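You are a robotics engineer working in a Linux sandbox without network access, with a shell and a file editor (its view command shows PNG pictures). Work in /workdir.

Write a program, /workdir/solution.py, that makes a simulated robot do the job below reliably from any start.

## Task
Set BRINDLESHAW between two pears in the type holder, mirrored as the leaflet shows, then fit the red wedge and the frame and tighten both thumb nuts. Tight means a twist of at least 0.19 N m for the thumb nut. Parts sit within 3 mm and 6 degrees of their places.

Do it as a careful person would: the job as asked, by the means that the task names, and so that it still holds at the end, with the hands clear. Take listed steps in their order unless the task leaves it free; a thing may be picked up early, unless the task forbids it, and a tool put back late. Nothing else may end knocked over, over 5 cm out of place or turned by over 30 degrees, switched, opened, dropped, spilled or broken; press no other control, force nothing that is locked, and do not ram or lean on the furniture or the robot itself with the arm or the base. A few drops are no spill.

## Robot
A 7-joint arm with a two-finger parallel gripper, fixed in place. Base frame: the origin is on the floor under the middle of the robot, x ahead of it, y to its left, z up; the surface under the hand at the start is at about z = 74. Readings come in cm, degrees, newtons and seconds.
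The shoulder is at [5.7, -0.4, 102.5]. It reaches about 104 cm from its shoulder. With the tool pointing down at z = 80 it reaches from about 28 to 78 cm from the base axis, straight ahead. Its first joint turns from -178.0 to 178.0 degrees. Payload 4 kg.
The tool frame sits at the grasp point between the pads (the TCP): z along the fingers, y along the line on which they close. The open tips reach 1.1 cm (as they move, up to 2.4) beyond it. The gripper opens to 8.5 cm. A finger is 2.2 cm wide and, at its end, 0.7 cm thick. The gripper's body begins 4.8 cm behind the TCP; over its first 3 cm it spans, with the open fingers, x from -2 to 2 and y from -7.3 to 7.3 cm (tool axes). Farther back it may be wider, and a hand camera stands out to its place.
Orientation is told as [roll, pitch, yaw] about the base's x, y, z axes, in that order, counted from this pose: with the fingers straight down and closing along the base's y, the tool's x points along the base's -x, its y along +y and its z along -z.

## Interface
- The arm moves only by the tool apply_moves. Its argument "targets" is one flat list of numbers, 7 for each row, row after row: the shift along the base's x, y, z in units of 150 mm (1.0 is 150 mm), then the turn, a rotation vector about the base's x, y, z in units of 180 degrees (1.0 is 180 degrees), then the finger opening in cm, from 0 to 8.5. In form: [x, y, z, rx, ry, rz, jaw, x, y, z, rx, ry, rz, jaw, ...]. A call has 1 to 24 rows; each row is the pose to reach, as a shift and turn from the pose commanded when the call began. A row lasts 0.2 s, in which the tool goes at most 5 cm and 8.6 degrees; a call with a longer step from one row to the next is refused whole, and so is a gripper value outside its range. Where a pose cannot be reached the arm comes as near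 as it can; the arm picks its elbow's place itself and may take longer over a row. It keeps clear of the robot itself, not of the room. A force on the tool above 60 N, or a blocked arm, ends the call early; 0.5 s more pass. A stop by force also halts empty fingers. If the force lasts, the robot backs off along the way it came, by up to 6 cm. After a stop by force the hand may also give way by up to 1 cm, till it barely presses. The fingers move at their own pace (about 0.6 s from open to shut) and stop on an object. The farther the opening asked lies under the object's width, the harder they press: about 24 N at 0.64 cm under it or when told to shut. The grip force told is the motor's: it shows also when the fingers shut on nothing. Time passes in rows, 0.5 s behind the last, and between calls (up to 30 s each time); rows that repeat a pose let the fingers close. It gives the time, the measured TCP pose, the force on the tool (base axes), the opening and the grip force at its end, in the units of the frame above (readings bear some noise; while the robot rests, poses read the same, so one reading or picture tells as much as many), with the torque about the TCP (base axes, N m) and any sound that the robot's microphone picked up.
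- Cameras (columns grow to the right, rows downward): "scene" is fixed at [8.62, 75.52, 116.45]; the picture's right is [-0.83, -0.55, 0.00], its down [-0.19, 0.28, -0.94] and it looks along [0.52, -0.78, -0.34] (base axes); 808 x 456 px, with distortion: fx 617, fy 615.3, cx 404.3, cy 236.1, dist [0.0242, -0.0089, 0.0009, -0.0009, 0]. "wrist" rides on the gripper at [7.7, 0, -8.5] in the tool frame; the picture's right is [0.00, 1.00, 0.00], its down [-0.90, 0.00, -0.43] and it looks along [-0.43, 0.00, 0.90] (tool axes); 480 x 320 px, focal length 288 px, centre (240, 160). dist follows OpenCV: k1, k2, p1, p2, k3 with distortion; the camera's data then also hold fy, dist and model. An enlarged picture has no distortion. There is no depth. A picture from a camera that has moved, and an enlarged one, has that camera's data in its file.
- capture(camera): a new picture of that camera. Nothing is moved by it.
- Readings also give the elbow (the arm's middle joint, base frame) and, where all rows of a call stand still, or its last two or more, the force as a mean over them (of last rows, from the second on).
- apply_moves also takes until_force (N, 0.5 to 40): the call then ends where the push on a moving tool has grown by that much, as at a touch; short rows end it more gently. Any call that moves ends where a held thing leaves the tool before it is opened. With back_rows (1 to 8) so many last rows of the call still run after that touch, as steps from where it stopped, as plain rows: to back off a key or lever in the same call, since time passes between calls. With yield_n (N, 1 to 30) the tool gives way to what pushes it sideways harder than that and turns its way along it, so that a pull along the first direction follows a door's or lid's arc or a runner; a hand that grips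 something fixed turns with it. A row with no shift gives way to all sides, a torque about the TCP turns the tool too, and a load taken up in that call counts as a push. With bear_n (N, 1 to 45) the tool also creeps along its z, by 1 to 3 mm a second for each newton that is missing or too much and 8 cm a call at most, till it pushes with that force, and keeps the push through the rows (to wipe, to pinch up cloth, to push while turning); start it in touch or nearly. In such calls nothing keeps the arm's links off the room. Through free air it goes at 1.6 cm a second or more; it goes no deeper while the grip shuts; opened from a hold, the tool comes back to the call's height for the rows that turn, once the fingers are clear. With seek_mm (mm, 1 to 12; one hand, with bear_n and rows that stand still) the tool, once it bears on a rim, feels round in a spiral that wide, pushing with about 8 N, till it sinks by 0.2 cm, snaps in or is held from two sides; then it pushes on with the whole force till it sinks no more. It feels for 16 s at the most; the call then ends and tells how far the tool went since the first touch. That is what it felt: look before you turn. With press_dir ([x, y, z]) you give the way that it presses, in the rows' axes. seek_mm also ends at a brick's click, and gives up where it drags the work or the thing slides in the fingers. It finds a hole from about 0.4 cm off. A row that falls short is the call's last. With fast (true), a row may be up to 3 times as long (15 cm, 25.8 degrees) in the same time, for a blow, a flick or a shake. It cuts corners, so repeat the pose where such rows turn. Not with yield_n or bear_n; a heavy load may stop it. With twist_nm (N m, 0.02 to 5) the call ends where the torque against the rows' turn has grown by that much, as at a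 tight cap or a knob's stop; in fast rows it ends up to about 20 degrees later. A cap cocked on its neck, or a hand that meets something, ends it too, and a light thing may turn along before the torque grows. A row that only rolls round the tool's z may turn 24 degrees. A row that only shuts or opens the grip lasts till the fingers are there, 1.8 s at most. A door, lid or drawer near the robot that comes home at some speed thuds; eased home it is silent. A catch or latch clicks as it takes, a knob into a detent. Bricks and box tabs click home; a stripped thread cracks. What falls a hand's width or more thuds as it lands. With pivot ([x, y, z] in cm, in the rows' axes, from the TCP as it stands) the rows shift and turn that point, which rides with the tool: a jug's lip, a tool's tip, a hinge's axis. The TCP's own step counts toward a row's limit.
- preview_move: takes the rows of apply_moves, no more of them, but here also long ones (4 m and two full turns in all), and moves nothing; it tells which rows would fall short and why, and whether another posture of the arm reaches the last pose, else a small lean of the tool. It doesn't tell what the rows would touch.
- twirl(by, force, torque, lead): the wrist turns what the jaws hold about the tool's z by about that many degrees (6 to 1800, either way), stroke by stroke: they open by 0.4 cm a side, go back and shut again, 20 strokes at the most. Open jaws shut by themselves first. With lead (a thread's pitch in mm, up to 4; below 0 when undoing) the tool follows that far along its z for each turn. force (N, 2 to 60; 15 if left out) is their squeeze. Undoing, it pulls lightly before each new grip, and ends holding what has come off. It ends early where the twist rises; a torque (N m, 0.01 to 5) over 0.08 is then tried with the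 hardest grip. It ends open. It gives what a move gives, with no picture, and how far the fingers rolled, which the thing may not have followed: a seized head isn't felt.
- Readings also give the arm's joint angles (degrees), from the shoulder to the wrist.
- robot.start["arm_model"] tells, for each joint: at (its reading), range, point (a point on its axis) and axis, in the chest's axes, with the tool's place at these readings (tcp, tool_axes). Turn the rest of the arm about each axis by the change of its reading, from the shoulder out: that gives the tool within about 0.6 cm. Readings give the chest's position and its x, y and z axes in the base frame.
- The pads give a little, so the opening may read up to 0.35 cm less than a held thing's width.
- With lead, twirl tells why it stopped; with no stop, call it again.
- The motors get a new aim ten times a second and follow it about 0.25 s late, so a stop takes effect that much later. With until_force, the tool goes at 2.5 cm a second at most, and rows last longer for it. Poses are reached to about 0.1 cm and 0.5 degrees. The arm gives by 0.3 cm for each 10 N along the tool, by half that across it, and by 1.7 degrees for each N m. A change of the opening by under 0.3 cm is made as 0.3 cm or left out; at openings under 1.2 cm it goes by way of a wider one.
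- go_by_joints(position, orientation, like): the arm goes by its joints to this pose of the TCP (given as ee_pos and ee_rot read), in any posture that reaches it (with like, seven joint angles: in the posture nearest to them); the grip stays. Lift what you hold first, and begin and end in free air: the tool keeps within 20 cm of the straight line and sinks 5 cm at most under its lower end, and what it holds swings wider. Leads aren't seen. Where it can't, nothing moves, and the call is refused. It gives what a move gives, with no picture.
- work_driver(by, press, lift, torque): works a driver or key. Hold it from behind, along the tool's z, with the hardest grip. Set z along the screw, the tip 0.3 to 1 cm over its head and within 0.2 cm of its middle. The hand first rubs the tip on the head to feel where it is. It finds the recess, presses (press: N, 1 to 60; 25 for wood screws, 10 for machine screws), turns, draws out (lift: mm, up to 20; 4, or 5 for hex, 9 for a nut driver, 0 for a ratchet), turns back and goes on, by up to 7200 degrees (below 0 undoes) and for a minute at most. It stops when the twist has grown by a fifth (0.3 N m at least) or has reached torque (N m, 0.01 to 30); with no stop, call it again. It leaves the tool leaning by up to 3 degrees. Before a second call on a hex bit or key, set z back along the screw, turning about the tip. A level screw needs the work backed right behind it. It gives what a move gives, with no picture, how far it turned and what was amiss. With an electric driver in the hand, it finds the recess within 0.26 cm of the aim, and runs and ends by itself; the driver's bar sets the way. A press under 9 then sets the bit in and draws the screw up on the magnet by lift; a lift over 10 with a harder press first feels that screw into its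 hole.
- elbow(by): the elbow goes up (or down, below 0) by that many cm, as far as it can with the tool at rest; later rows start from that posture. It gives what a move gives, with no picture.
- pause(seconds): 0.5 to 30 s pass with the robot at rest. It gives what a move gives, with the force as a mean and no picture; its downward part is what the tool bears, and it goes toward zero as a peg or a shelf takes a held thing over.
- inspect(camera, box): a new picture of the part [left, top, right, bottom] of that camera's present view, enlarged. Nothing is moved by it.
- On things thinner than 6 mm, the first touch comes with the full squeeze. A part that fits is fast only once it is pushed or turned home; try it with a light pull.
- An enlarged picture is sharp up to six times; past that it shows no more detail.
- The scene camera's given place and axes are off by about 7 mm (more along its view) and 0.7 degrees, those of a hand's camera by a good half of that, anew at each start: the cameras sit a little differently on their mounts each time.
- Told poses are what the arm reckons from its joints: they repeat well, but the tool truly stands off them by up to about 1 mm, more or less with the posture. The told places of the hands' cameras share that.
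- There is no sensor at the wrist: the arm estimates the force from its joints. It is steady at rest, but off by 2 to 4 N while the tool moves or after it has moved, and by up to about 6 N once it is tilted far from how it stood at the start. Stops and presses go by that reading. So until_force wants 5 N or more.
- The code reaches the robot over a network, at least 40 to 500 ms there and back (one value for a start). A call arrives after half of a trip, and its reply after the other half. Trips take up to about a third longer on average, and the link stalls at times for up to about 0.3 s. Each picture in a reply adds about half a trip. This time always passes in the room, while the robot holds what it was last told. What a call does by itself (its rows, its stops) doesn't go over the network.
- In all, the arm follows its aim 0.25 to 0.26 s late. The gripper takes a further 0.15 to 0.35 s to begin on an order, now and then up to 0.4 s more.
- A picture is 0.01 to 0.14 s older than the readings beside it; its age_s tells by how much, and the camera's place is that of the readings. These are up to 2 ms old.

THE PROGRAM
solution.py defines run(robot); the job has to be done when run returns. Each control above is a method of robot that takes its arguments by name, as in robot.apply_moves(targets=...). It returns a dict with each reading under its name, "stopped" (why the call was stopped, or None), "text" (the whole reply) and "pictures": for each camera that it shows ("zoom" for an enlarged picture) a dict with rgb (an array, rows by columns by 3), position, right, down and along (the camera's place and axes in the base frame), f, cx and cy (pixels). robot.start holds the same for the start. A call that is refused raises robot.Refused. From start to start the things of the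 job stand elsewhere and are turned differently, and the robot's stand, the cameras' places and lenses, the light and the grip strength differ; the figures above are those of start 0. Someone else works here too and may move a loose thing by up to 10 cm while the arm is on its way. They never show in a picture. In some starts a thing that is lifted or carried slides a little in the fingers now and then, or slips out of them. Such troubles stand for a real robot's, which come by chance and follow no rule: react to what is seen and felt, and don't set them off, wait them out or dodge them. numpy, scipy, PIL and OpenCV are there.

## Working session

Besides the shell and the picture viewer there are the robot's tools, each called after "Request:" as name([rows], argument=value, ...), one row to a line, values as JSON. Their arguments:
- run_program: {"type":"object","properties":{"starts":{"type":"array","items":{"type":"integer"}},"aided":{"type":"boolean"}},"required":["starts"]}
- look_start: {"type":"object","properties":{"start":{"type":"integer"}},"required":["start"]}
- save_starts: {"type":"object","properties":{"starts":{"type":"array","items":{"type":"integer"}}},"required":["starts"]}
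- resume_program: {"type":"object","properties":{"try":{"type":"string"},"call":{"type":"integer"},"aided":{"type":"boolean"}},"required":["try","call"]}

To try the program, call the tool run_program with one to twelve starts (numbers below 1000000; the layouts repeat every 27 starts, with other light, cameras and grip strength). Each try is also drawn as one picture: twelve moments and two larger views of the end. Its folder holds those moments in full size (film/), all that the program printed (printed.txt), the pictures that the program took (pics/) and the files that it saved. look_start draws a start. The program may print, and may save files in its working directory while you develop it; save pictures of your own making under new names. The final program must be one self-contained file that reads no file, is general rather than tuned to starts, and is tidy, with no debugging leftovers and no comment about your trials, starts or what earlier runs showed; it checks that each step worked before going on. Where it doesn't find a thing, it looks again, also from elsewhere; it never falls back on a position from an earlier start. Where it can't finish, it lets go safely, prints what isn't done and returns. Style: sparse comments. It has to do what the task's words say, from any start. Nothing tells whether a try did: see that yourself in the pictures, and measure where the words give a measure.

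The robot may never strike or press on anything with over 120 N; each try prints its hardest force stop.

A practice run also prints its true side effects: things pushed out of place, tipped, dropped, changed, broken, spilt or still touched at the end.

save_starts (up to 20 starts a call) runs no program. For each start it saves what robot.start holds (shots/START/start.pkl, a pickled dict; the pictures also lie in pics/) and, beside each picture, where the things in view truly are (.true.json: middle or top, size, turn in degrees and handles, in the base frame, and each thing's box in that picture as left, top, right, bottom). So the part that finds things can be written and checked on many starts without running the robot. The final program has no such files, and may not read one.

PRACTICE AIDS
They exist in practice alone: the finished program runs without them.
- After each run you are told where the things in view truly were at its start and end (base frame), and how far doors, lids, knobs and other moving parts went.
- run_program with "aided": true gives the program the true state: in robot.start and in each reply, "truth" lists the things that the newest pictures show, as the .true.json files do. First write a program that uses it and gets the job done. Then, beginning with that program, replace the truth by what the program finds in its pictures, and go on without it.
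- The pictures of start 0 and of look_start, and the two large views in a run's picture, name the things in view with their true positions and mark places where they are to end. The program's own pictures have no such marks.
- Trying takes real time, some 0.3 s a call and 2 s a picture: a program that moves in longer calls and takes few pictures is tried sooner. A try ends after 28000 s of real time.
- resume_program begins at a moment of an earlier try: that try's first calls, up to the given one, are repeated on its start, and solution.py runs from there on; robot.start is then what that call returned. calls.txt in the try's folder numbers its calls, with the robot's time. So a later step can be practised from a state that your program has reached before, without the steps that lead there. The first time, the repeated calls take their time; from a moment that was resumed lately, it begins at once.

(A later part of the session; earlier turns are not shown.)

Request:
run_program(starts=[0], aided=true)

```text
start 0: the program ran to its end; ended at 12 s after 15 calls; force stops 0; side effects: none; picture: runs/004_start0/film.png
truly, at the start (base frame, cm): pear ornament middle [52.7, 29.6, 75.6], turned 128.0 degrees; letter b type middle [60.2, 26.8, 75.6], turned 36.0 degrees; letter r type middle [51.1, -34.3, 75.6], turned -104.0 degrees; letter i type middle [47.5, 27.2, 75.6], turned -69.0 degrees; letter n type middle [54.5, -46.6, 75.6], turned 93.0 degrees; letter d type middle [49.9, 22.0, 75.6], turned -68.0 degrees; letter l type middle [50.0, -39.9, 75.6], turned 160.0 degrees; letter e type middle [55.6, -41.0, 75.6], turned -96.0 degrees; letter s type middle [55.1, 24.4, 75.6], turned -56.0 degrees; letter h type middle [55.4,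 37.1, 75.6], turned -76.0 degrees; letter a type middle [45.1, 32.3, 75.6], turned -152.0 degrees; letter w type middle [50.3, 34.7, 75.6], turned -78.0 degrees; pear ornament middle [48.9, -45.5, 75.6], turned -97.0 degrees; locking wedge middle [44.4, -38.8, 75.4], turned -12.0 degrees; locking frame middle [66.0, -9.1, 75.7], turned -89.0 degrees; thumb nut middle [75.7, 3.1, 74.5], turned -82.0 degrees
truly, at the end (base frame, cm): pear ornament middle [52.7, 29.6, 75.6], turned 128.0 degrees; letter b type middle [60.2, 26.8, 75.6], turned 36.0 degrees; letter r type middle [51.1, -34.3, 75.6], turned -104.0 degrees; letter i type middle [47.5, 27.2, 75.6], turned -69.0 degrees; letter n type middle [54.5, -46.6, 75.6], turned 93.0 degrees; letter d type middle [49.9, 22.0, 75.6], turned -68.0 degrees; letter l type middle [50.0, -39.9, 75.6], turned 160.0 degrees; letter e type middle [55.6, -41.0, 75.6], turned -96.0 degrees; letter s type middle [55.1, 24.4, 75.6], turned -56.0 degrees; letter h type middle [55.4, 37.1, 75.6], turned -76.0 degrees; letter a type middle [45.1, 32.3, 75.6], turned -152.0 degrees; letter w type middle [50.3, 34.7, 75.6], turned -78.0 degrees; pear ornament middle [48.9, -45.5, 75.6], turned -97.0 degrees; locking wedge middle [44.4, -38.8, 75.4], turned -12.0 degrees; locking frame middle [66.0, -9.1, 75.7], turned -89.0 degrees; thumb nut middle [75.7, 3.1, 74.5], turned -82.0 degrees
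3.26 times; it has an f, cx and cy of its own
3.25 times; it has an f, cx and cy of its own
3.26 times; it has an f, cx and cy of its own
3.79 times; it has an f, cx and cy of its own
4.54 times; it has an f, cx and cy of its own
time_s: 4.1
ee_pos: [55.01, -5.1, 100.09]
ee_rot: [0.0, 0.0, 0.0]
wrist_force: [-0.1, 0.3, 1.0]
ft_torque: [0.01, 0.06, -0.01]
width: 8.53
grasp_force: 0.0
joint angles: [-8.6, 27.2, -4.0, 79.4, 1.9, 73.5, -175.5]
elbow: [24.9, -3.39, 139.9]
joints allow a turn about the tool's z of: [0.0, -360.0]
chest position: [0.0, 0.0, 102.48]
chest axes: [[1.0, 0.0, 0.0], [0.0, 1.0, 0.0], [0.0, 0.0, 1.0]] []
time_s: 6.3
ee_pos: [55.03, -4.97, 109.93]
ee_rot: [0.1, -29.9, 0.0]
wrist_force: [0.1, -1.4, 1.5]
ft_torque: [0.1, 0.1, 0.1]
width: 8.53
grasp_force: 0.0
joint angles: [-12.9, 4.9, -4.6, 99.1, -5.4, 46.5, -168.9]
elbow: [9.39, -1.3, 144.4]
joints allow a turn about the tool's z of: [0.0, -350.0]
chest position: [0.0, 0.0, 102.48]
chest axes: [[1.0, 0.0, 0.0], [0.0, 1.0, 0.0], [0.0, 0.0, 1.0]] []
taken
time_s: 10.8
ee_pos: [55.04, 14.91, 104.99]
ee_rot: [0.2, -29.8, 0.0]
wrist_force: [1.3, 0.1, 0.7]
ft_torque: [0.06, 0.16, -0.11]
width: 8.53
grasp_force: 0.2
joint angles: [80.8, 22.1, 78.2, 103.6, -25.3, 43.3, -175.1]
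elbow: [9.59, 15.99, 141.21]
joints allow a turn about the tool's z of: [30.0, -360.0]
chest position: [0.0, 0.0, 102.48]
chest axes: [[1.0, 0.0, 0.0], [0.0, 1.0, 0.0], [0.0, 0.0, 1.0]] []
2.00 times; it has an f, cx and cy of its own {'position': (3,), 'right': (3,), 'down': (3,), 'along': (3,), 'f': 576.1, 'cx': 480.0, 'cy': 320.0, 'age_s': 0.104, 'rgb': (320, 480, 3)}
2.00 times; it has an f, cx and cy of its own {'position': (3,), 'right': (3,), 'down': (3,), 'along': (3,), 'f': 576.1, 'cx': 0.0, 'cy': 320.0, 'age_s': 0.112, 'rgb': (320, 480, 3)}
2.00 times; it has an f, cx and cy of its own {'position': (3,), 'right': (3,), 'down': (3,), 'along': (3,), 'f': 576.1, 'cx': 240.0, 'cy': 160.0, 'age_s': 0.096, 'rgb': (320, 480, 3)}
2.00 times; it has an f, cx and cy of its own {'position': (3,), 'right': (3,), 'down': (3,), 'along': (3,), 'f': 576.1, 'cx': 480.0, 'cy': 80.0, 'age_s': 0.079, 'rgb': (320, 480, 3)}
2.00 times; it has an f, cx and cy of its own {'position': (3,), 'right': (3,), 'down': (3,), 'along': (3,), 'f': 576.1, 'cx': 0.0, 'cy': 80.0, 'age_s': 0.083, 'rgb': (320, 480, 3)}
```

```bash
cd /workdir; ls -R runs/004_start0; cat runs/004_start0/calls.txt; cat > tmp/m.py <<'E'
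import sys, cv2, numpy as np
# usage: m.py out ncols scale files...
out,n,sc=sys.argv[1],int(sys.argv[2]),float(sys.argv[3])
ims=[]
for f in sys.argv[4:]:
    im=cv2.imread(f); im=cv2.resize(im,None,fx=sc,fy=sc,interpolation=cv2.INTER_AREA if sc<1 else cv2.INTER_CUBIC)
    cv2.putText(im,f.split('/')[-1][:-4],(3,14),0,0.45,(0,255,255),1); ims.append(im)
H=max(i.shape[0] for i in ims);W=max(i.shape[1] for i in ims)
ims=[cv2.copyMakeBorder(i,0,H-i.shape[0],0,W-i.shape[1],0) for i in ims]
while len(ims)%n: ims.append(np.zeros_like(ims[0]))
cv2.imwrite(out,np.vstack([np.hstack(ims[i:i+n]) for i in range(0,len(ims),n)]))
E
python3 tmp/m.py tmp/a.png 3 1 runs/004_start0/pics/*.png
```

```text
runs/004_start0:
calls.txt
film
film.png
pics
printed.txt
solution.py

runs/004_start0/film:
00_0s.png
01_0s.png
02_6s.png
03_6s.png
04_6s.png
05_6s.png
06_12s.png
07_12s.png
08_12s.png
09_12s.png
10_12s.png
11_12s.png

runs/004_start0/pics:
000_scene.json
000_scene.png
000_wrist.json
000_wrist.png
001_zoom.json
001_zoom.png
002_zoom.json
002_zoom.png
003_zoom.json
003_zoom.png
004_zoom.json
004_zoom.png
005_zoom.json
005_zoom.png
009_wrist.json
009_wrist.png
011_wrist.json
011_wrist.png
012_zoom.json
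012_zoom.png
013_zoom.json
013_zoom.png
015_zoom.json
015_zoom.png
016_zoom.json
016_zoom.png
017_zoom.json
017_zoom.png
1 0.1 s inspect
2 0.4 s inspect
3 0.7 s inspect
4 0.9 s inspect
5 1.2 s inspect
6 4.1 s apply_moves
7 6.3 s apply_moves
8 6.5 s capture
9 10.8 s apply_moves
10 11.0 s capture
11 11.3 s inspect
12 11.5 s inspect
13 11.8 s inspect
14 12.0 s inspect
15 12.3 s inspect
```

View /workdir/tmp/a.png

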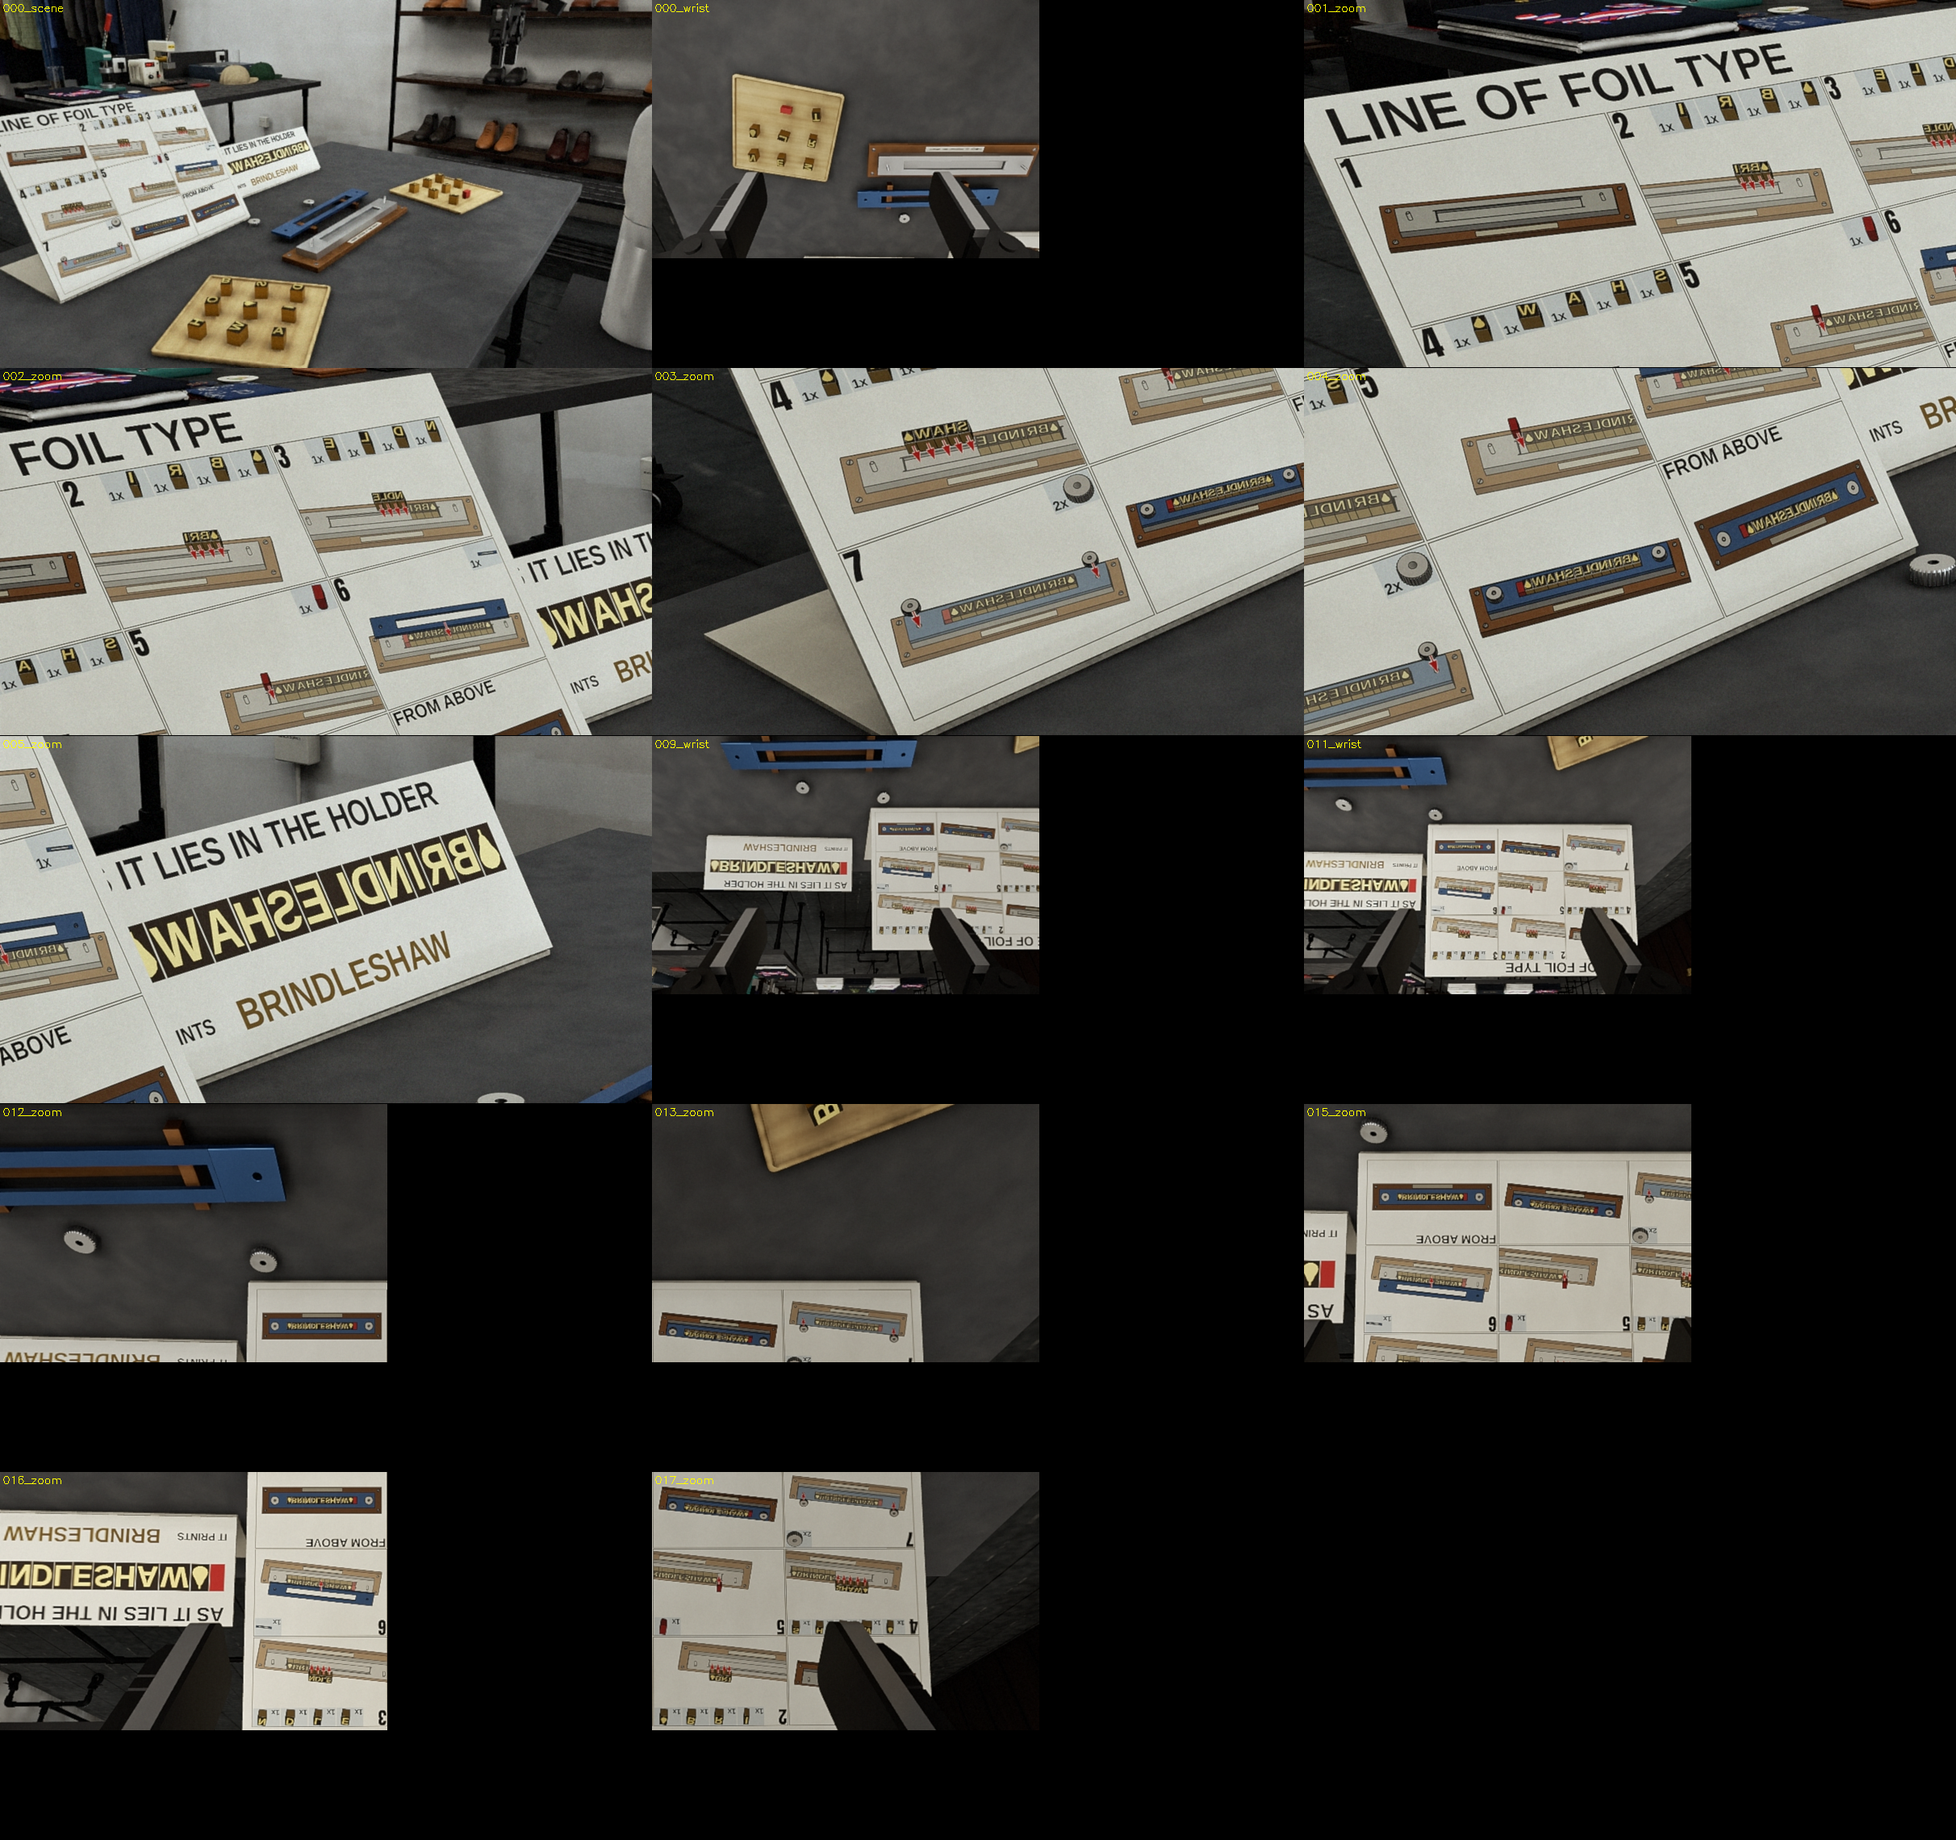

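View /workdir/runs/004_start0/film.png

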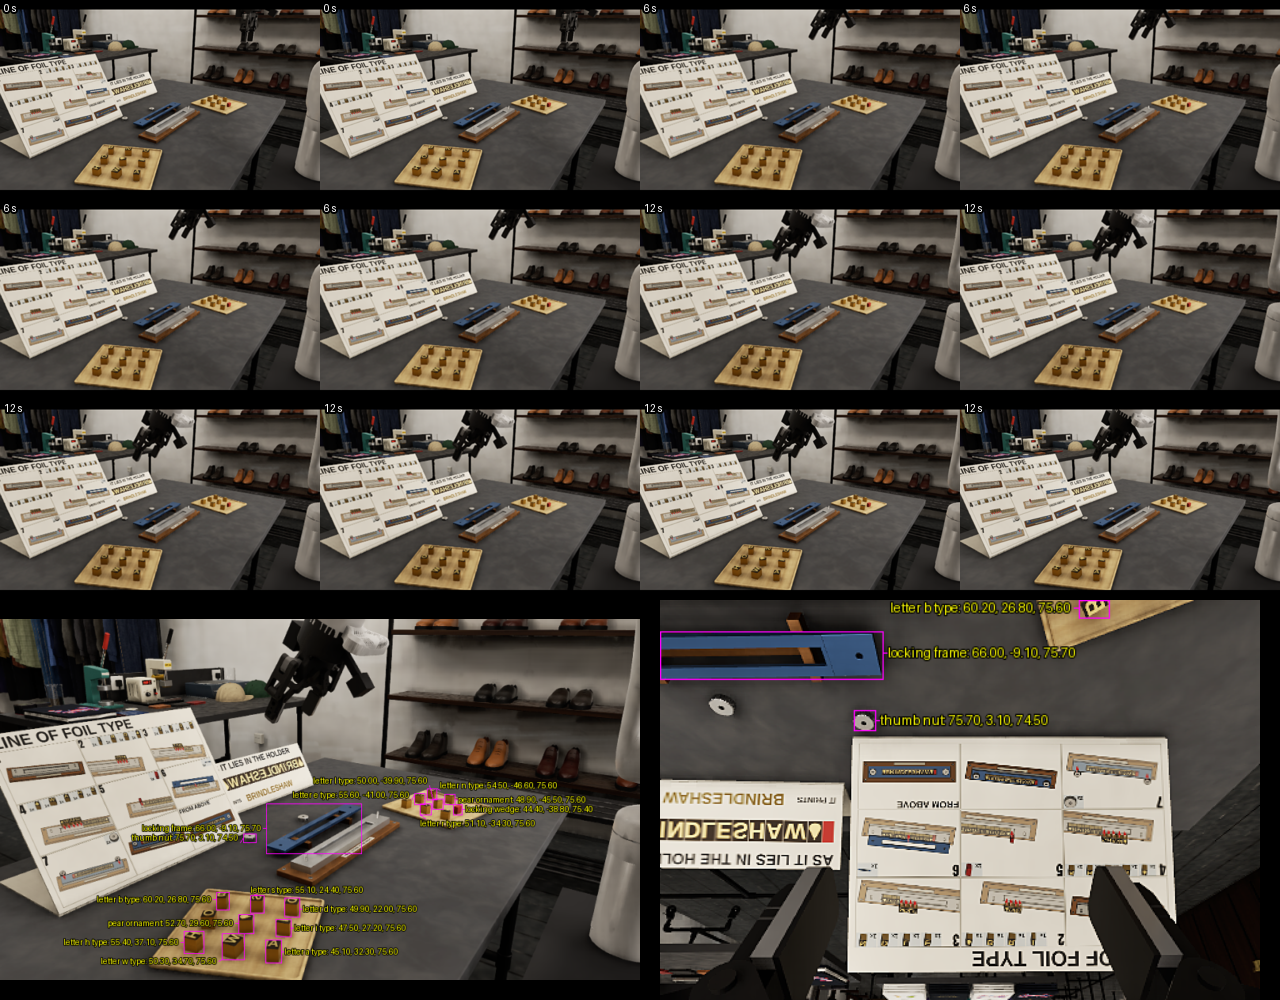

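```bash
cd /workdir; cat > dev.py <<'E'
import numpy as np, cv2, pickle
from scipy.spatial.transform import Rotation as R
R0=R.from_matrix(np.diag([-1.,1,-1]))
class A:
    def __init__(s,robot):
        s.r=robot; st=robot.start
        s.p=np.array(st['ee_pos'],float); s.q=R.from_euler('xyz',st['ee_rot'],degrees=True); s.jaw=8.5; s.log=[]; s.last=st
    def go(s,p=None,rot=None,jaw=None,step=4.5,hold=0,**kw):
        rot=s.q if rot is None else rot; p=s.p if p is None else np.array(p,float); jaw=s.jaw if jaw is None else jaw
        d=p-s.p; rv=(rot*s.q.inv()).as_rotvec(degrees=True)
        n=int(max(np.linalg.norm(d)/step,np.linalg.norm(rv)/8.3)+1)
        rows=[]
        for i in list(range(1,n+1))+[n]*hold: rows+=list(d*i/n/15)+list(rv*i/n/180)+[jaw]
        r=s.r.apply_moves(targets=[float(x) for x in rows],**kw)
        s.p=p;s.q=rot;s.jaw=jaw;s.last=r
        if r['stopped']:
            s.p=np.array(r['ee_pos'],float)
        print('go',np.round(p,2),'->',r['ee_pos'],r['ee_rot'],'F',r['wrist_force'],'w',r['width'],r['grasp_force'],'J',r['joint angles'],r['stopped'])
        return r
    def look(s,target,dist,yaw,tilt=0):
        # tilt: camera axis from vertical
        rot=R.from_euler('z',yaw,degrees=True)*R.from_euler('y',25.5-tilt,degrees=True)
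        M=(rot*R0).as_matrix()
        cam=np.array(target)-dist*(M@np.array([-0.43,0,0.903]))
        return s.go(cam-M@np.array([7.7,0,-8.5]),rot,hold=1)
    def zoom(s,target=None,z=1,name=''):
        if z==1: r=s.r.capture(camera='wrist'); pic=r['pictures']['wrist']
        else:
            M=(R.from_euler('xyz',s.last['ee_rot'],degrees=True)*R0).as_matrix()
            c=np.array(s.last['ee_pos'])+M@np.array([7.7,0,-8.5]); d=M.T@(np.array(target)-c)
            u=240+288*d[1]/(d@[-.43,0,.903]); v=160+288*(d@[-.903,0,-.43])/(d@[-.43,0,.903])
            w,h=240/z,160/z
            u=np.clip(u,w,480-w);v=np.clip(v,h,320-h)
            r=s.r.inspect(camera='wrist',box=[float(u-w),float(v-h),float(u+w),float(v+h)]); pic=r['pictures']['zoom']
        s.log.append(dict(name=name,pic=pic,pos=s.last['ee_pos'],rot=s.last['ee_rot'],truth=r.get('truth')))
        return r
    def save(s): pickle.dump(s.log,open('log.pkl','wb'))
def Z(a): return R.from_euler('z',a,degrees=True)
E
cat dev.py > solution.py; cat >> solution.py <<'E'
def run(robot):
    a=A(robot)
    a.go([50,-9,100],Z(0))
    a.go([50,-9,100],Z(90))
    r=a.zoom()
    print(r['text'], r.keys()); print(r['truth'])
    a.look([57,-8,76],35,90); a.zoom()
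    a.look([57,-8,76],35,180); r=a.zoom()
    print([t['name'] for t in r['truth']['things']] if isinstance(r['truth'],dict) else [t['name'] for t in r['truth']])
    for y in (-22,-8,6):
        a.look([57,y,76],20,180); a.zoom([57,y,76],2)
    for y in (-22,6):
        a.look([66,y,76],20,180); a.zoom([66,y,76],2)
    a.look([44.4,-38.8,75.4],22,90,50); a.zoom([44.4,-38.8,75.4],6); a.zoom([51.1,-34.3,75.4],6)
    a.look([44.4,-38.8,75.4],22,170,50); a.zoom([44.4,-38.8,75.4],6)
    a.save()
E
```

```text
(no output)
```

Request:
run_program(starts=[0], aided=true)

```text
start 0: the program ran to its end; ended at 29 s after 22 calls; force stops 0; side effects: none; picture: runs/005_start0/film.png
truly, at the start (base frame, cm): pear ornament middle [52.7, 29.6, 75.6], turned 128.0 degrees; letter b type middle [60.2, 26.8, 75.6], turned 36.0 degrees; letter r type middle [51.1, -34.3, 75.6], turned -104.0 degrees; letter i type middle [47.5, 27.2, 75.6], turned -69.0 degrees; letter n type middle [54.5, -46.6, 75.6], turned 93.0 degrees; letter d type middle [49.9, 22.0, 75.6], turned -68.0 degrees; letter l type middle [50.0, -39.9, 75.6], turned 160.0 degrees; letter e type middle [55.6, -41.0, 75.6], turned -96.0 degrees; letter s type middle [55.1, 24.4, 75.6], turned -56.0 degrees; letter h type middle [55.4, 37.1, 75.6], turned -76.0 degrees; letter a type middle [45.1, 32.3, 75.6], turned -152.0 degrees; letter w type middle [50.3, 34.7, 75.6], turned -78.0 degrees; pear ornament middle [48.9, -45.5, 75.6], turned -97.0 degrees; locking wedge middle [44.4, -38.8, 75.4], turned -12.0 degrees; locking frame middle [66.0, -9.1, 75.7], turned -89.0 degrees; thumb nut middle [75.7, 3.1, 74.5], turned -82.0 degrees
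truly, at the end (base frame, cm): pear ornament middle [52.7, 29.6, 75.6], turned 128.0 degrees; letter b type middle [60.2, 26.8, 75.6], turned 36.0 degrees; letter r type middle [51.1, -34.3, 75.6], turned -104.0 degrees; letter i type middle [47.5, 27.2, 75.6], turned -69.0 degrees; letter n type middle [54.5, -46.6, 75.6], turned 93.0 degrees; letter d type middle [49.9, 22.0, 75.6], turned -68.0 degrees; letter l type middle [50.0, -39.9, 75.6], turned 160.0 degrees; letter e type middle [55.6, -41.0, 75.6], turned -96.0 degrees; letter s type middle [55.1, 24.4, 75.6], turned -56.0 degrees; letter h type middle [55.4, 37.1, 75.6], turned -76.0 degrees; letter a type middle [45.1, 32.3, 75.6], turned -152.0 degrees; letter w type middle [50.3, 34.7, 75.6], turned -78.0 degrees; pear ornament middle [48.9, -45.5, 75.6], turned -97.0 degrees; locking wedge middle [44.4, -38.8, 75.4], turned -12.0 degrees; locking frame middle [66.0, -9.1, 75.7], turned -89.0 degrees; thumb nut middle [75.7, 3.1, 74.5], turned -82.0 degrees
 -76.0, 'tilt': 0, 'foot_top_z': [74.4, 76.7]}, {'name': 'letter a type', 'centre': [45.1, 32.3, 75.6], 'size': [1.7, 2.0, 2.3], 'yaw': -152.0, 'tilt': 0, 'foot_top_z': [74.4, 76.7]}, {'name': 'letter w type', 'centre': [50.3, 34.7, 75.6], 'size': [2.2, 2.0, 2.3], 'yaw': -78.0, 'tilt': 0, 'foot_top_z': [74.4, 76.7]}, {'name': 'pear ornament', 'centre': [48.9, -45.5, 75.6], 'size': [1.4, 2.0, 2.3], 'yaw': -97.0, 'tilt': 0, 'foot_top_z': [74.4, 76.7]}, {'name': 'locking wedge', 'centre': [44.4, -38.8, 75.4], 'size': [1.1, 2.0, 2.0], 'yaw': -12.0, 'tilt': 0, 'foot_top_z': [74.4, 76.4]}, {'name': 'locking frame', 'centre': [66.0, -9.1, 75.7], 'size': [31.6, 4.6, 0.6], 'yaw': -89.0, 'tilt': 0, 'foot_top_z': [75.4, 76.0]}, {'name': 'thumb nut', 'centre':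 [75.7, 3.1, 74.5], 'size': [2.6, 2.5, 1.0], 'yaw': -82.0, 'tilt': 0, 'foot_top_z': [74.0, 75.0]}]
go [ 57.    -4.69 100.02] -> [57.02, -4.67, 100.04] [0.1, 25.4, 89.8] F [0.1, -1.6, 0.6] w 8.53 0.0 J [0.9, 32.7, -14.4, 76.9, 32.9, 79.9, -112.2] None
go [ 53.69  -8.   100.02] -> [53.7, -7.98, 100.02] [-0.1, 25.8, 179.8] F [1.4, 0.4, 0.7] w 8.53 0.1 J [-63.0, 23.8, -67.0, 107.9, 33.2, 39.6, -19.0] None
['pear ornament', 'letter b type', 'letter r type', 'letter i type', 'letter n type', 'letter d type', 'letter l type', 'letter e type', 'letter s type', 'letter h type', 'letter a type', 'letter w type', 'pear ornament', 'locking wedge', 'locking frame', 'thumb nut']
go [ 53.7  -22.    85.02] -> [53.67, -22.02, 84.97] [0.2, 25.6, -179.9] F [-0.7, -1.2, 0.5] w 8.53 0.0 J [-64.2, 41.8, -47.5, 110.8, 51.1, 21.5, -14.2] None
go [53.7  -8.   85.02] -> [53.68, -7.98, 85.04] [0.1, 25.6, 179.9] F [-0.9, -1.1, 1.0] w 8.53 0.0 J [-34.3, 30.5, -28.5, 121.4, 57.4, 10.4, -42.7] None
go [53.7   6.   85.02] -> [53.69, 6.02, 85.08] [0.1, 25.6, 179.9] F [0.2, -1.3, 0.7] w 8.53 0.0 J [3.6, 27.1, -8.3, 122.5, 57.6, 9.8, -65.6] None
go [ 62.7  -22.    85.02] -> [62.66, -22.04, 84.99] [0.0, 25.5, 180.0] F [1.1, -0.1, 1.2] w 8.53 0.1 J [-54.2, 48.5, -46.0, 95.1, 47.6, 29.6, -11.9] None
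go [62.7   6.   85.02] -> [62.72, 6.02, 85.06] [0.1, 25.6, 180.0] F [0.1, -0.5, 1.3] w 8.53 0.0 J [-9.1, 37.3, -25.1, 105.4, 55.0, 22.7, -56.5] None
go [ 44.4  -45.11  85.01] -> [44.42, -45.11, 84.94] [0.1, -24.6, 89.8] F [1.4, 0.4, -1.1] w 8.53 0.0 J [-63.2, 69.2, -28.2, 33.4, 10.2, 99.4, -42.3] None
go [ 50.62 -39.9   85.01] -> [50.63, -39.87, 85.01] [0.0, -24.5, 170.1] F [0.9, -0.8, -3.0] w 8.53 0.1 J [-40.1, 72.2, -21.1, 24.0, 29.4, 108.0, 22.8] None
```

```bash
cd /workdir; ls runs/005_start0/pics/*.png; python3 tmp/m.py tmp/a.png 3 1.2 $(ls runs/005_start0/pics/*.png | tail -n 11)
```

```text
runs/005_start0/pics/000_scene.png
runs/005_start0/pics/000_wrist.png
runs/005_start0/pics/003_wrist.png
runs/005_start0/pics/006_wrist.png
runs/005_start0/pics/008_wrist.png
runs/005_start0/pics/011_zoom.png
runs/005_start0/pics/013_zoom.png
runs/005_start0/pics/015_zoom.png
runs/005_start0/pics/018_zoom.png
runs/005_start0/pics/020_zoom.png
runs/005_start0/pics/023_zoom.png
runs/005_start0/pics/024_zoom.png
runs/005_start0/pics/026_zoom.png
```

View /workdir/tmp/a.png

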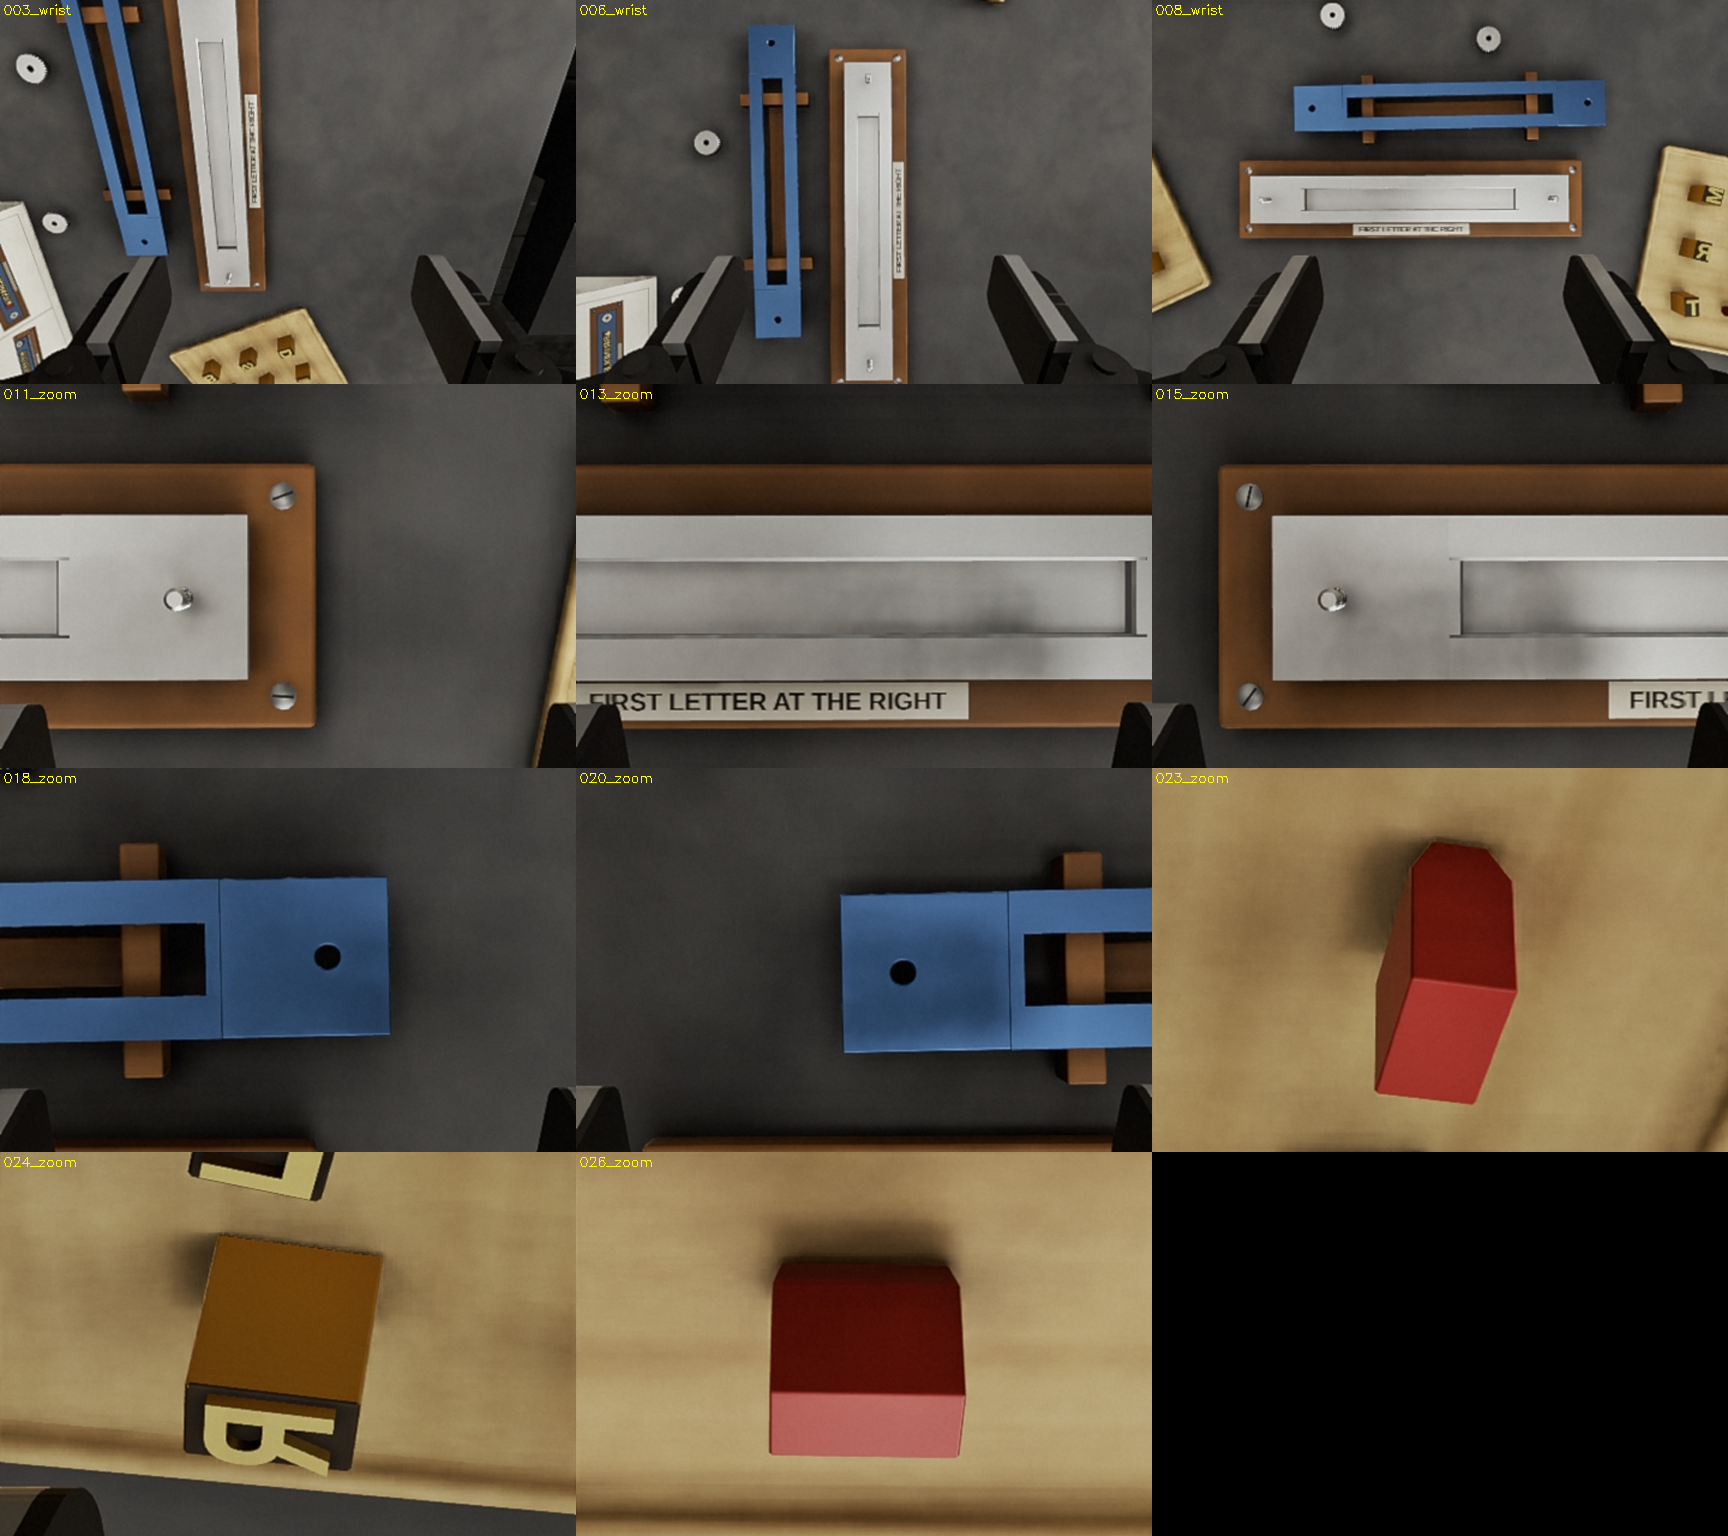

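```bash
cd /workdir; sed -i "s/s.log.append(dict(name=name,/s.log.append(dict(cmd=(s.p.copy(),s.q.as_matrix()),width=s.last['width'],J=s.last['joint angles'],name=name,/" dev.py
cat dev.py > solution.py; cat >> solution.py <<'E'
def run(robot):
    a=A(robot)
    T=robot.start['truth']; T=T['things'] if isinstance(T,dict) else T
    a.go([50,-9,100],Z(0))
    a.go([50,-9,100],Z(90))
    for yaw in (90,180,270):
        for y in (-19.5,8):
            a.look([57,y,76.3],22,yaw,25.5); a.zoom([57,y,76.3],2,'holder')
    for y in (-19.5,8):
        a.look([57,y,76.3],24,270,50); a.zoom([57,y,76.3],2.5,'holder')
    for y in (-19.5,8):
        a.look([57,y,76.3],24,180,50); a.zoom([57,y,76.3],2.5,'holder'); a.zoom([57,y,76.8],6,'stud')
    for y in (-19.5,8):
        a.look([57,y,76.3],19,180,0); a.zoom([57,y,76.3],2,'holder')
    a.look([57,-6,76.3],30,180,0); a.zoom(name='holder')
    for y in (-22,4):
        a.look([66,y,76],20,180,0); a.zoom([66,y,76],2,'frame')
        a.look([66,y,76],20,90,25.5); a.zoom([66,y,76],2,'frame')
    a.look([57,8,76.3],20,270,25.5)
    p=a.p.copy()
    for d in ([1,0,0],[-1,0,0],[0,1,0],[0,-1,0],[0,0,2],[8,8,8],[-8,-8,8],[.05,0,0],[0,.05,0]):
        a.go(p+d); a.go(p); a.zoom([57,8,76.3],3,'rep')
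    a.go([55,10,95],Z(180))
    for t in sorted(T[:14],key=lambda t:-t['centre'][1]):
        c=np.array(t['centre']); c[2]=76.7
        yaw=180+np.degrees(np.arctan2(c[1],c[0]))
        a.look(c,18,yaw,0); a.zoom(c,6,t['name'])
    a.save()
E
```

```text
(no output)
```

Request:
run_program(starts=[0], aided=true)

```text
start 0: the program ran to its end; ended at 107 s after 95 calls; force stops 0; side effects: none; picture: runs/006_start0/film.png
truly, at the start (base frame, cm): pear ornament middle [52.7, 29.6, 75.6], turned 128.0 degrees; letter b type middle [60.2, 26.8, 75.6], turned 36.0 degrees; letter r type middle [51.1, -34.3, 75.6], turned -104.0 degrees; letter i type middle [47.5, 27.2, 75.6], turned -69.0 degrees; letter n type middle [54.5, -46.6, 75.6], turned 93.0 degrees; letter d type middle [49.9, 22.0, 75.6], turned -68.0 degrees; letter l type middle [50.0, -39.9, 75.6], turned 160.0 degrees; letter e type middle [55.6, -41.0, 75.6], turned -96.0 degrees; letter s type middle [55.1, 24.4, 75.6], turned -56.0 degrees; letter h type middle [55.4, 37.1, 75.6], turned -76.0 degrees; letter a type middle [45.1, 32.3, 75.6], turned -152.0 degrees; letter w type middle [50.3, 34.7, 75.6], turned -78.0 degrees; pear ornament middle [48.9, -45.5, 75.6], turned -97.0 degrees; locking wedge middle [44.4, -38.8, 75.4], turned -12.0 degrees; locking frame middle [66.0, -9.1, 75.7], turned -89.0 degrees; thumb nut middle [75.7, 3.1, 74.5], turned -82.0 degrees
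truly, at the end (base frame, cm): pear ornament middle [52.7, 29.6, 75.6], turned 128.0 degrees; letter b type middle [60.2, 26.8, 75.6], turned 36.0 degrees; letter r type middle [51.1, -34.3, 75.6], turned -104.0 degrees; letter i type middle [47.5, 27.2, 75.6], turned -69.0 degrees; letter n type middle [54.5, -46.6, 75.6], turned 93.0 degrees; letter d type middle [49.9, 22.0, 75.6], turned -68.0 degrees; letter l type middle [50.0, -39.9, 75.6], turned 160.0 degrees; letter e type middle [55.6, -41.0, 75.6], turned -96.0 degrees; letter s type middle [55.1, 24.4, 75.6], turned -56.0 degrees; letter h type middle [55.4, 37.1, 75.6], turned -76.0 degrees; letter a type middle [45.1, 32.3, 75.6], turned -152.0 degrees; letter w type middle [50.3, 34.7, 75.6], turned -78.0 degrees; pear ornament middle [48.9, -45.5, 75.6], turned -97.0 degrees; locking wedge middle [44.4, -38.8, 75.4], turned -12.0 degrees; locking frame middle [66.0, -9.1, 75.7], turned -89.0 degrees; thumb nut middle [75.7, 3.1, 74.5], turned -82.0 degrees
0.5, 0.7] w 8.53 0.1 J [-22.0, 59.7, -72.9, 90.1, 61.5, 72.9, 37.7] None
go [57.    8.9  85.86] -> [56.26, 12.29, 85.84] [3.6, 0.0, -82.2] F [-0.6, -0.5, 0.7] w 8.53 0.1 J [-22.0, 59.7, -72.9, 90.1, 61.5, 72.9, 37.7] None
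go [55. 10. 95.] -> [54.22, 13.39, 95.02] [3.6, 0.2, -172.5] F [0.3, -2.3, -1.8] w 8.53 0.0 J [-13.3, 43.2, -58.1, 81.7, 39.9, 77.5, -40.1] None
go [52.66 35.26 83.72] -> [51.85, 38.65, 83.73] [7.4, 25.0, -137.5] F [0.1, -0.4, 0.4] w 8.53 0.0 J [15.2, 49.6, -48.4, 99.0, 78.1, 43.1, -64.0] None
go [47.58 32.82 83.72] -> [46.81, 36.15, 83.71] [7.3, 25.2, -137.0] F [0.2, -0.8, 0.7] w 8.53 0.0 J [15.6, 44.4, -47.2, 109.9, 82.7, 39.7, -74.6] None
go [42.42 30.38 83.72] -> [41.64, 33.71, 83.7] [7.3, 25.3, -135.7] F [-0.3, 0.2, -0.4] w 8.53 0.1 J [15.6, 40.3, -48.5, 120.1, 88.8, 38.4, -85.5] None
go [49.82 27.98 83.72] -> [49.05, 31.31, 83.71] [7.3, 25.2, -142.2] F [-0.8, 0.0, -1.0] w 8.53 0.1 J [10.3, 42.7, -45.9, 112.4, 83.5, 37.8, -76.4] None
go [44.63 25.56 83.72] -> [43.84, 28.87, 83.73] [7.4, 25.2, -141.7] F [-1.5, -0.8, 0.3] w 8.53 0.0 J [10.4, 38.3, -46.8, 122.7, 89.9, 36.6, -88.1] None
go [57.18 25.46 83.72] -> [56.45, 28.83, 83.72] [7.4, 25.1, -147.1] F [-0.4, -1.9, 0.1] w 8.53 0.1 J [5.3, 46.7, -45.6, 103.1, 78.2, 39.5, -66.0] None
go [52.08 23.06 83.72] -> [51.32, 26.45, 83.75] [7.5, 25.2, -147.6] F [1.5, -2.1, 0.4] w 8.53 0.0 J [5.4, 41.2, -44.1, 114.0, 83.6, 36.0, -77.3] None
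go [46.88 20.67 83.72] -> [46.09, 23.99, 83.75] [7.5, 25.2, -147.6] F [2.7, -2.0, 1.0] w 8.53 0.1 J [4.9, 36.7, -44.8, 124.3, 90.6, 34.5, -89.3] None
go [ 48.36 -32.46  83.72] -> [47.51, -29.1, 83.66] [7.3, 25.1, 154.7] F [0.5, 0.7, 0.8] w 8.53 0.0 J [-47.8, 32.8, -20.8, 118.6, 76.0, 15.7, -66.2] None
go [ 41.91 -36.63  83.72] -> [41.11, -33.24, 83.75] [7.5, 25.2, 147.6] F [1.1, -0.6, 0.9] w 8.53 0.0 J [-52.5, 29.9, -15.1, 123.2, 82.9, 11.2, -73.1] None
go [ 47.42 -37.84  83.72] -> [46.66, -34.45, 83.72] [7.5, 25.3, 149.9] F [1.4, 0.3, -0.1] w 8.53 0.0 J [-54.1, 35.1, -22.6, 113.9, 70.2, 17.8, -58.8] None
go [ 52.94 -39.04  83.72] -> [52.16, -35.66, 83.67] [7.4, 25.3, 152.1] F [-0.2, 0.0, 0.6] w 8.53 0.0 J [-54.8, 41.0, -29.1, 103.9, 64.8, 24.7, -50.3] None
go [ 46.48 -43.25  83.72] -> [45.65, -39.92, 83.71] [7.1, 25.2, 145.3] F [2.5, 1.1, 1.2] w 8.53 0.1 J [-61.3, 38.4, -26.2, 108.0, 64.8, 21.1, -51.0] None
go [ 51.99 -44.45  83.72] -> [51.19, -41.05, 83.66] [7.3, 25.2, 147.7] F [1.3, -0.9, 0.1] w 8.53 0.0 J [-60.0, 44.0, -31.0, 98.2, 61.6, 27.7, -44.9] None
```

```bash
cd /workdir; ls runs; cat > tmp/lm.py <<'E'
import sys, cv2, numpy as np, pickle
# usage: lm.py log out ncols scale i0 i1
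L=pickle.load(open(sys.argv[1],'rb')); out,n,sc=sys.argv[2],int(sys.argv[3]),float(sys.argv[4])
idx=eval(sys.argv[5])
ims=[]
for i in idx:
    if i>=len(L): break
    im=np.ascontiguousarray(L[i]['pic']['rgb'][:,:,::-1]); im=cv2.resize(im,None,fx=sc,fy=sc,interpolation=cv2.INTER_AREA if sc<1 else cv2.INTER_CUBIC)
    cv2.putText(im,f"{i} {L[i]['name']}",(3,14),0,0.45,(0,255,255),1); ims.append(im)
H=max(i.shape[0] for i in ims);W=max(i.shape[1] for i in ims)
ims=[cv2.copyMakeBorder(i,0,H-i.shape[0],0,W-i.shape[1],0) for i in ims]
while len(ims)%n: ims.append(np.zeros_like(ims[0]))
cv2.imwrite(out,np.vstack([np.hstack(ims[i:i+n]) for i in range(0,len(ims),n)]))
E
python3 tmp/lm.py runs/006_start0/log.pkl tmp/a.png 4 1 "range(20)"; python3 tmp/lm.py runs/006_start0/log.pkl tmp/b.png 4 0.8 "range(28,42)"
```

```text
002_start1
004_start0
005_start0
006_start0
```

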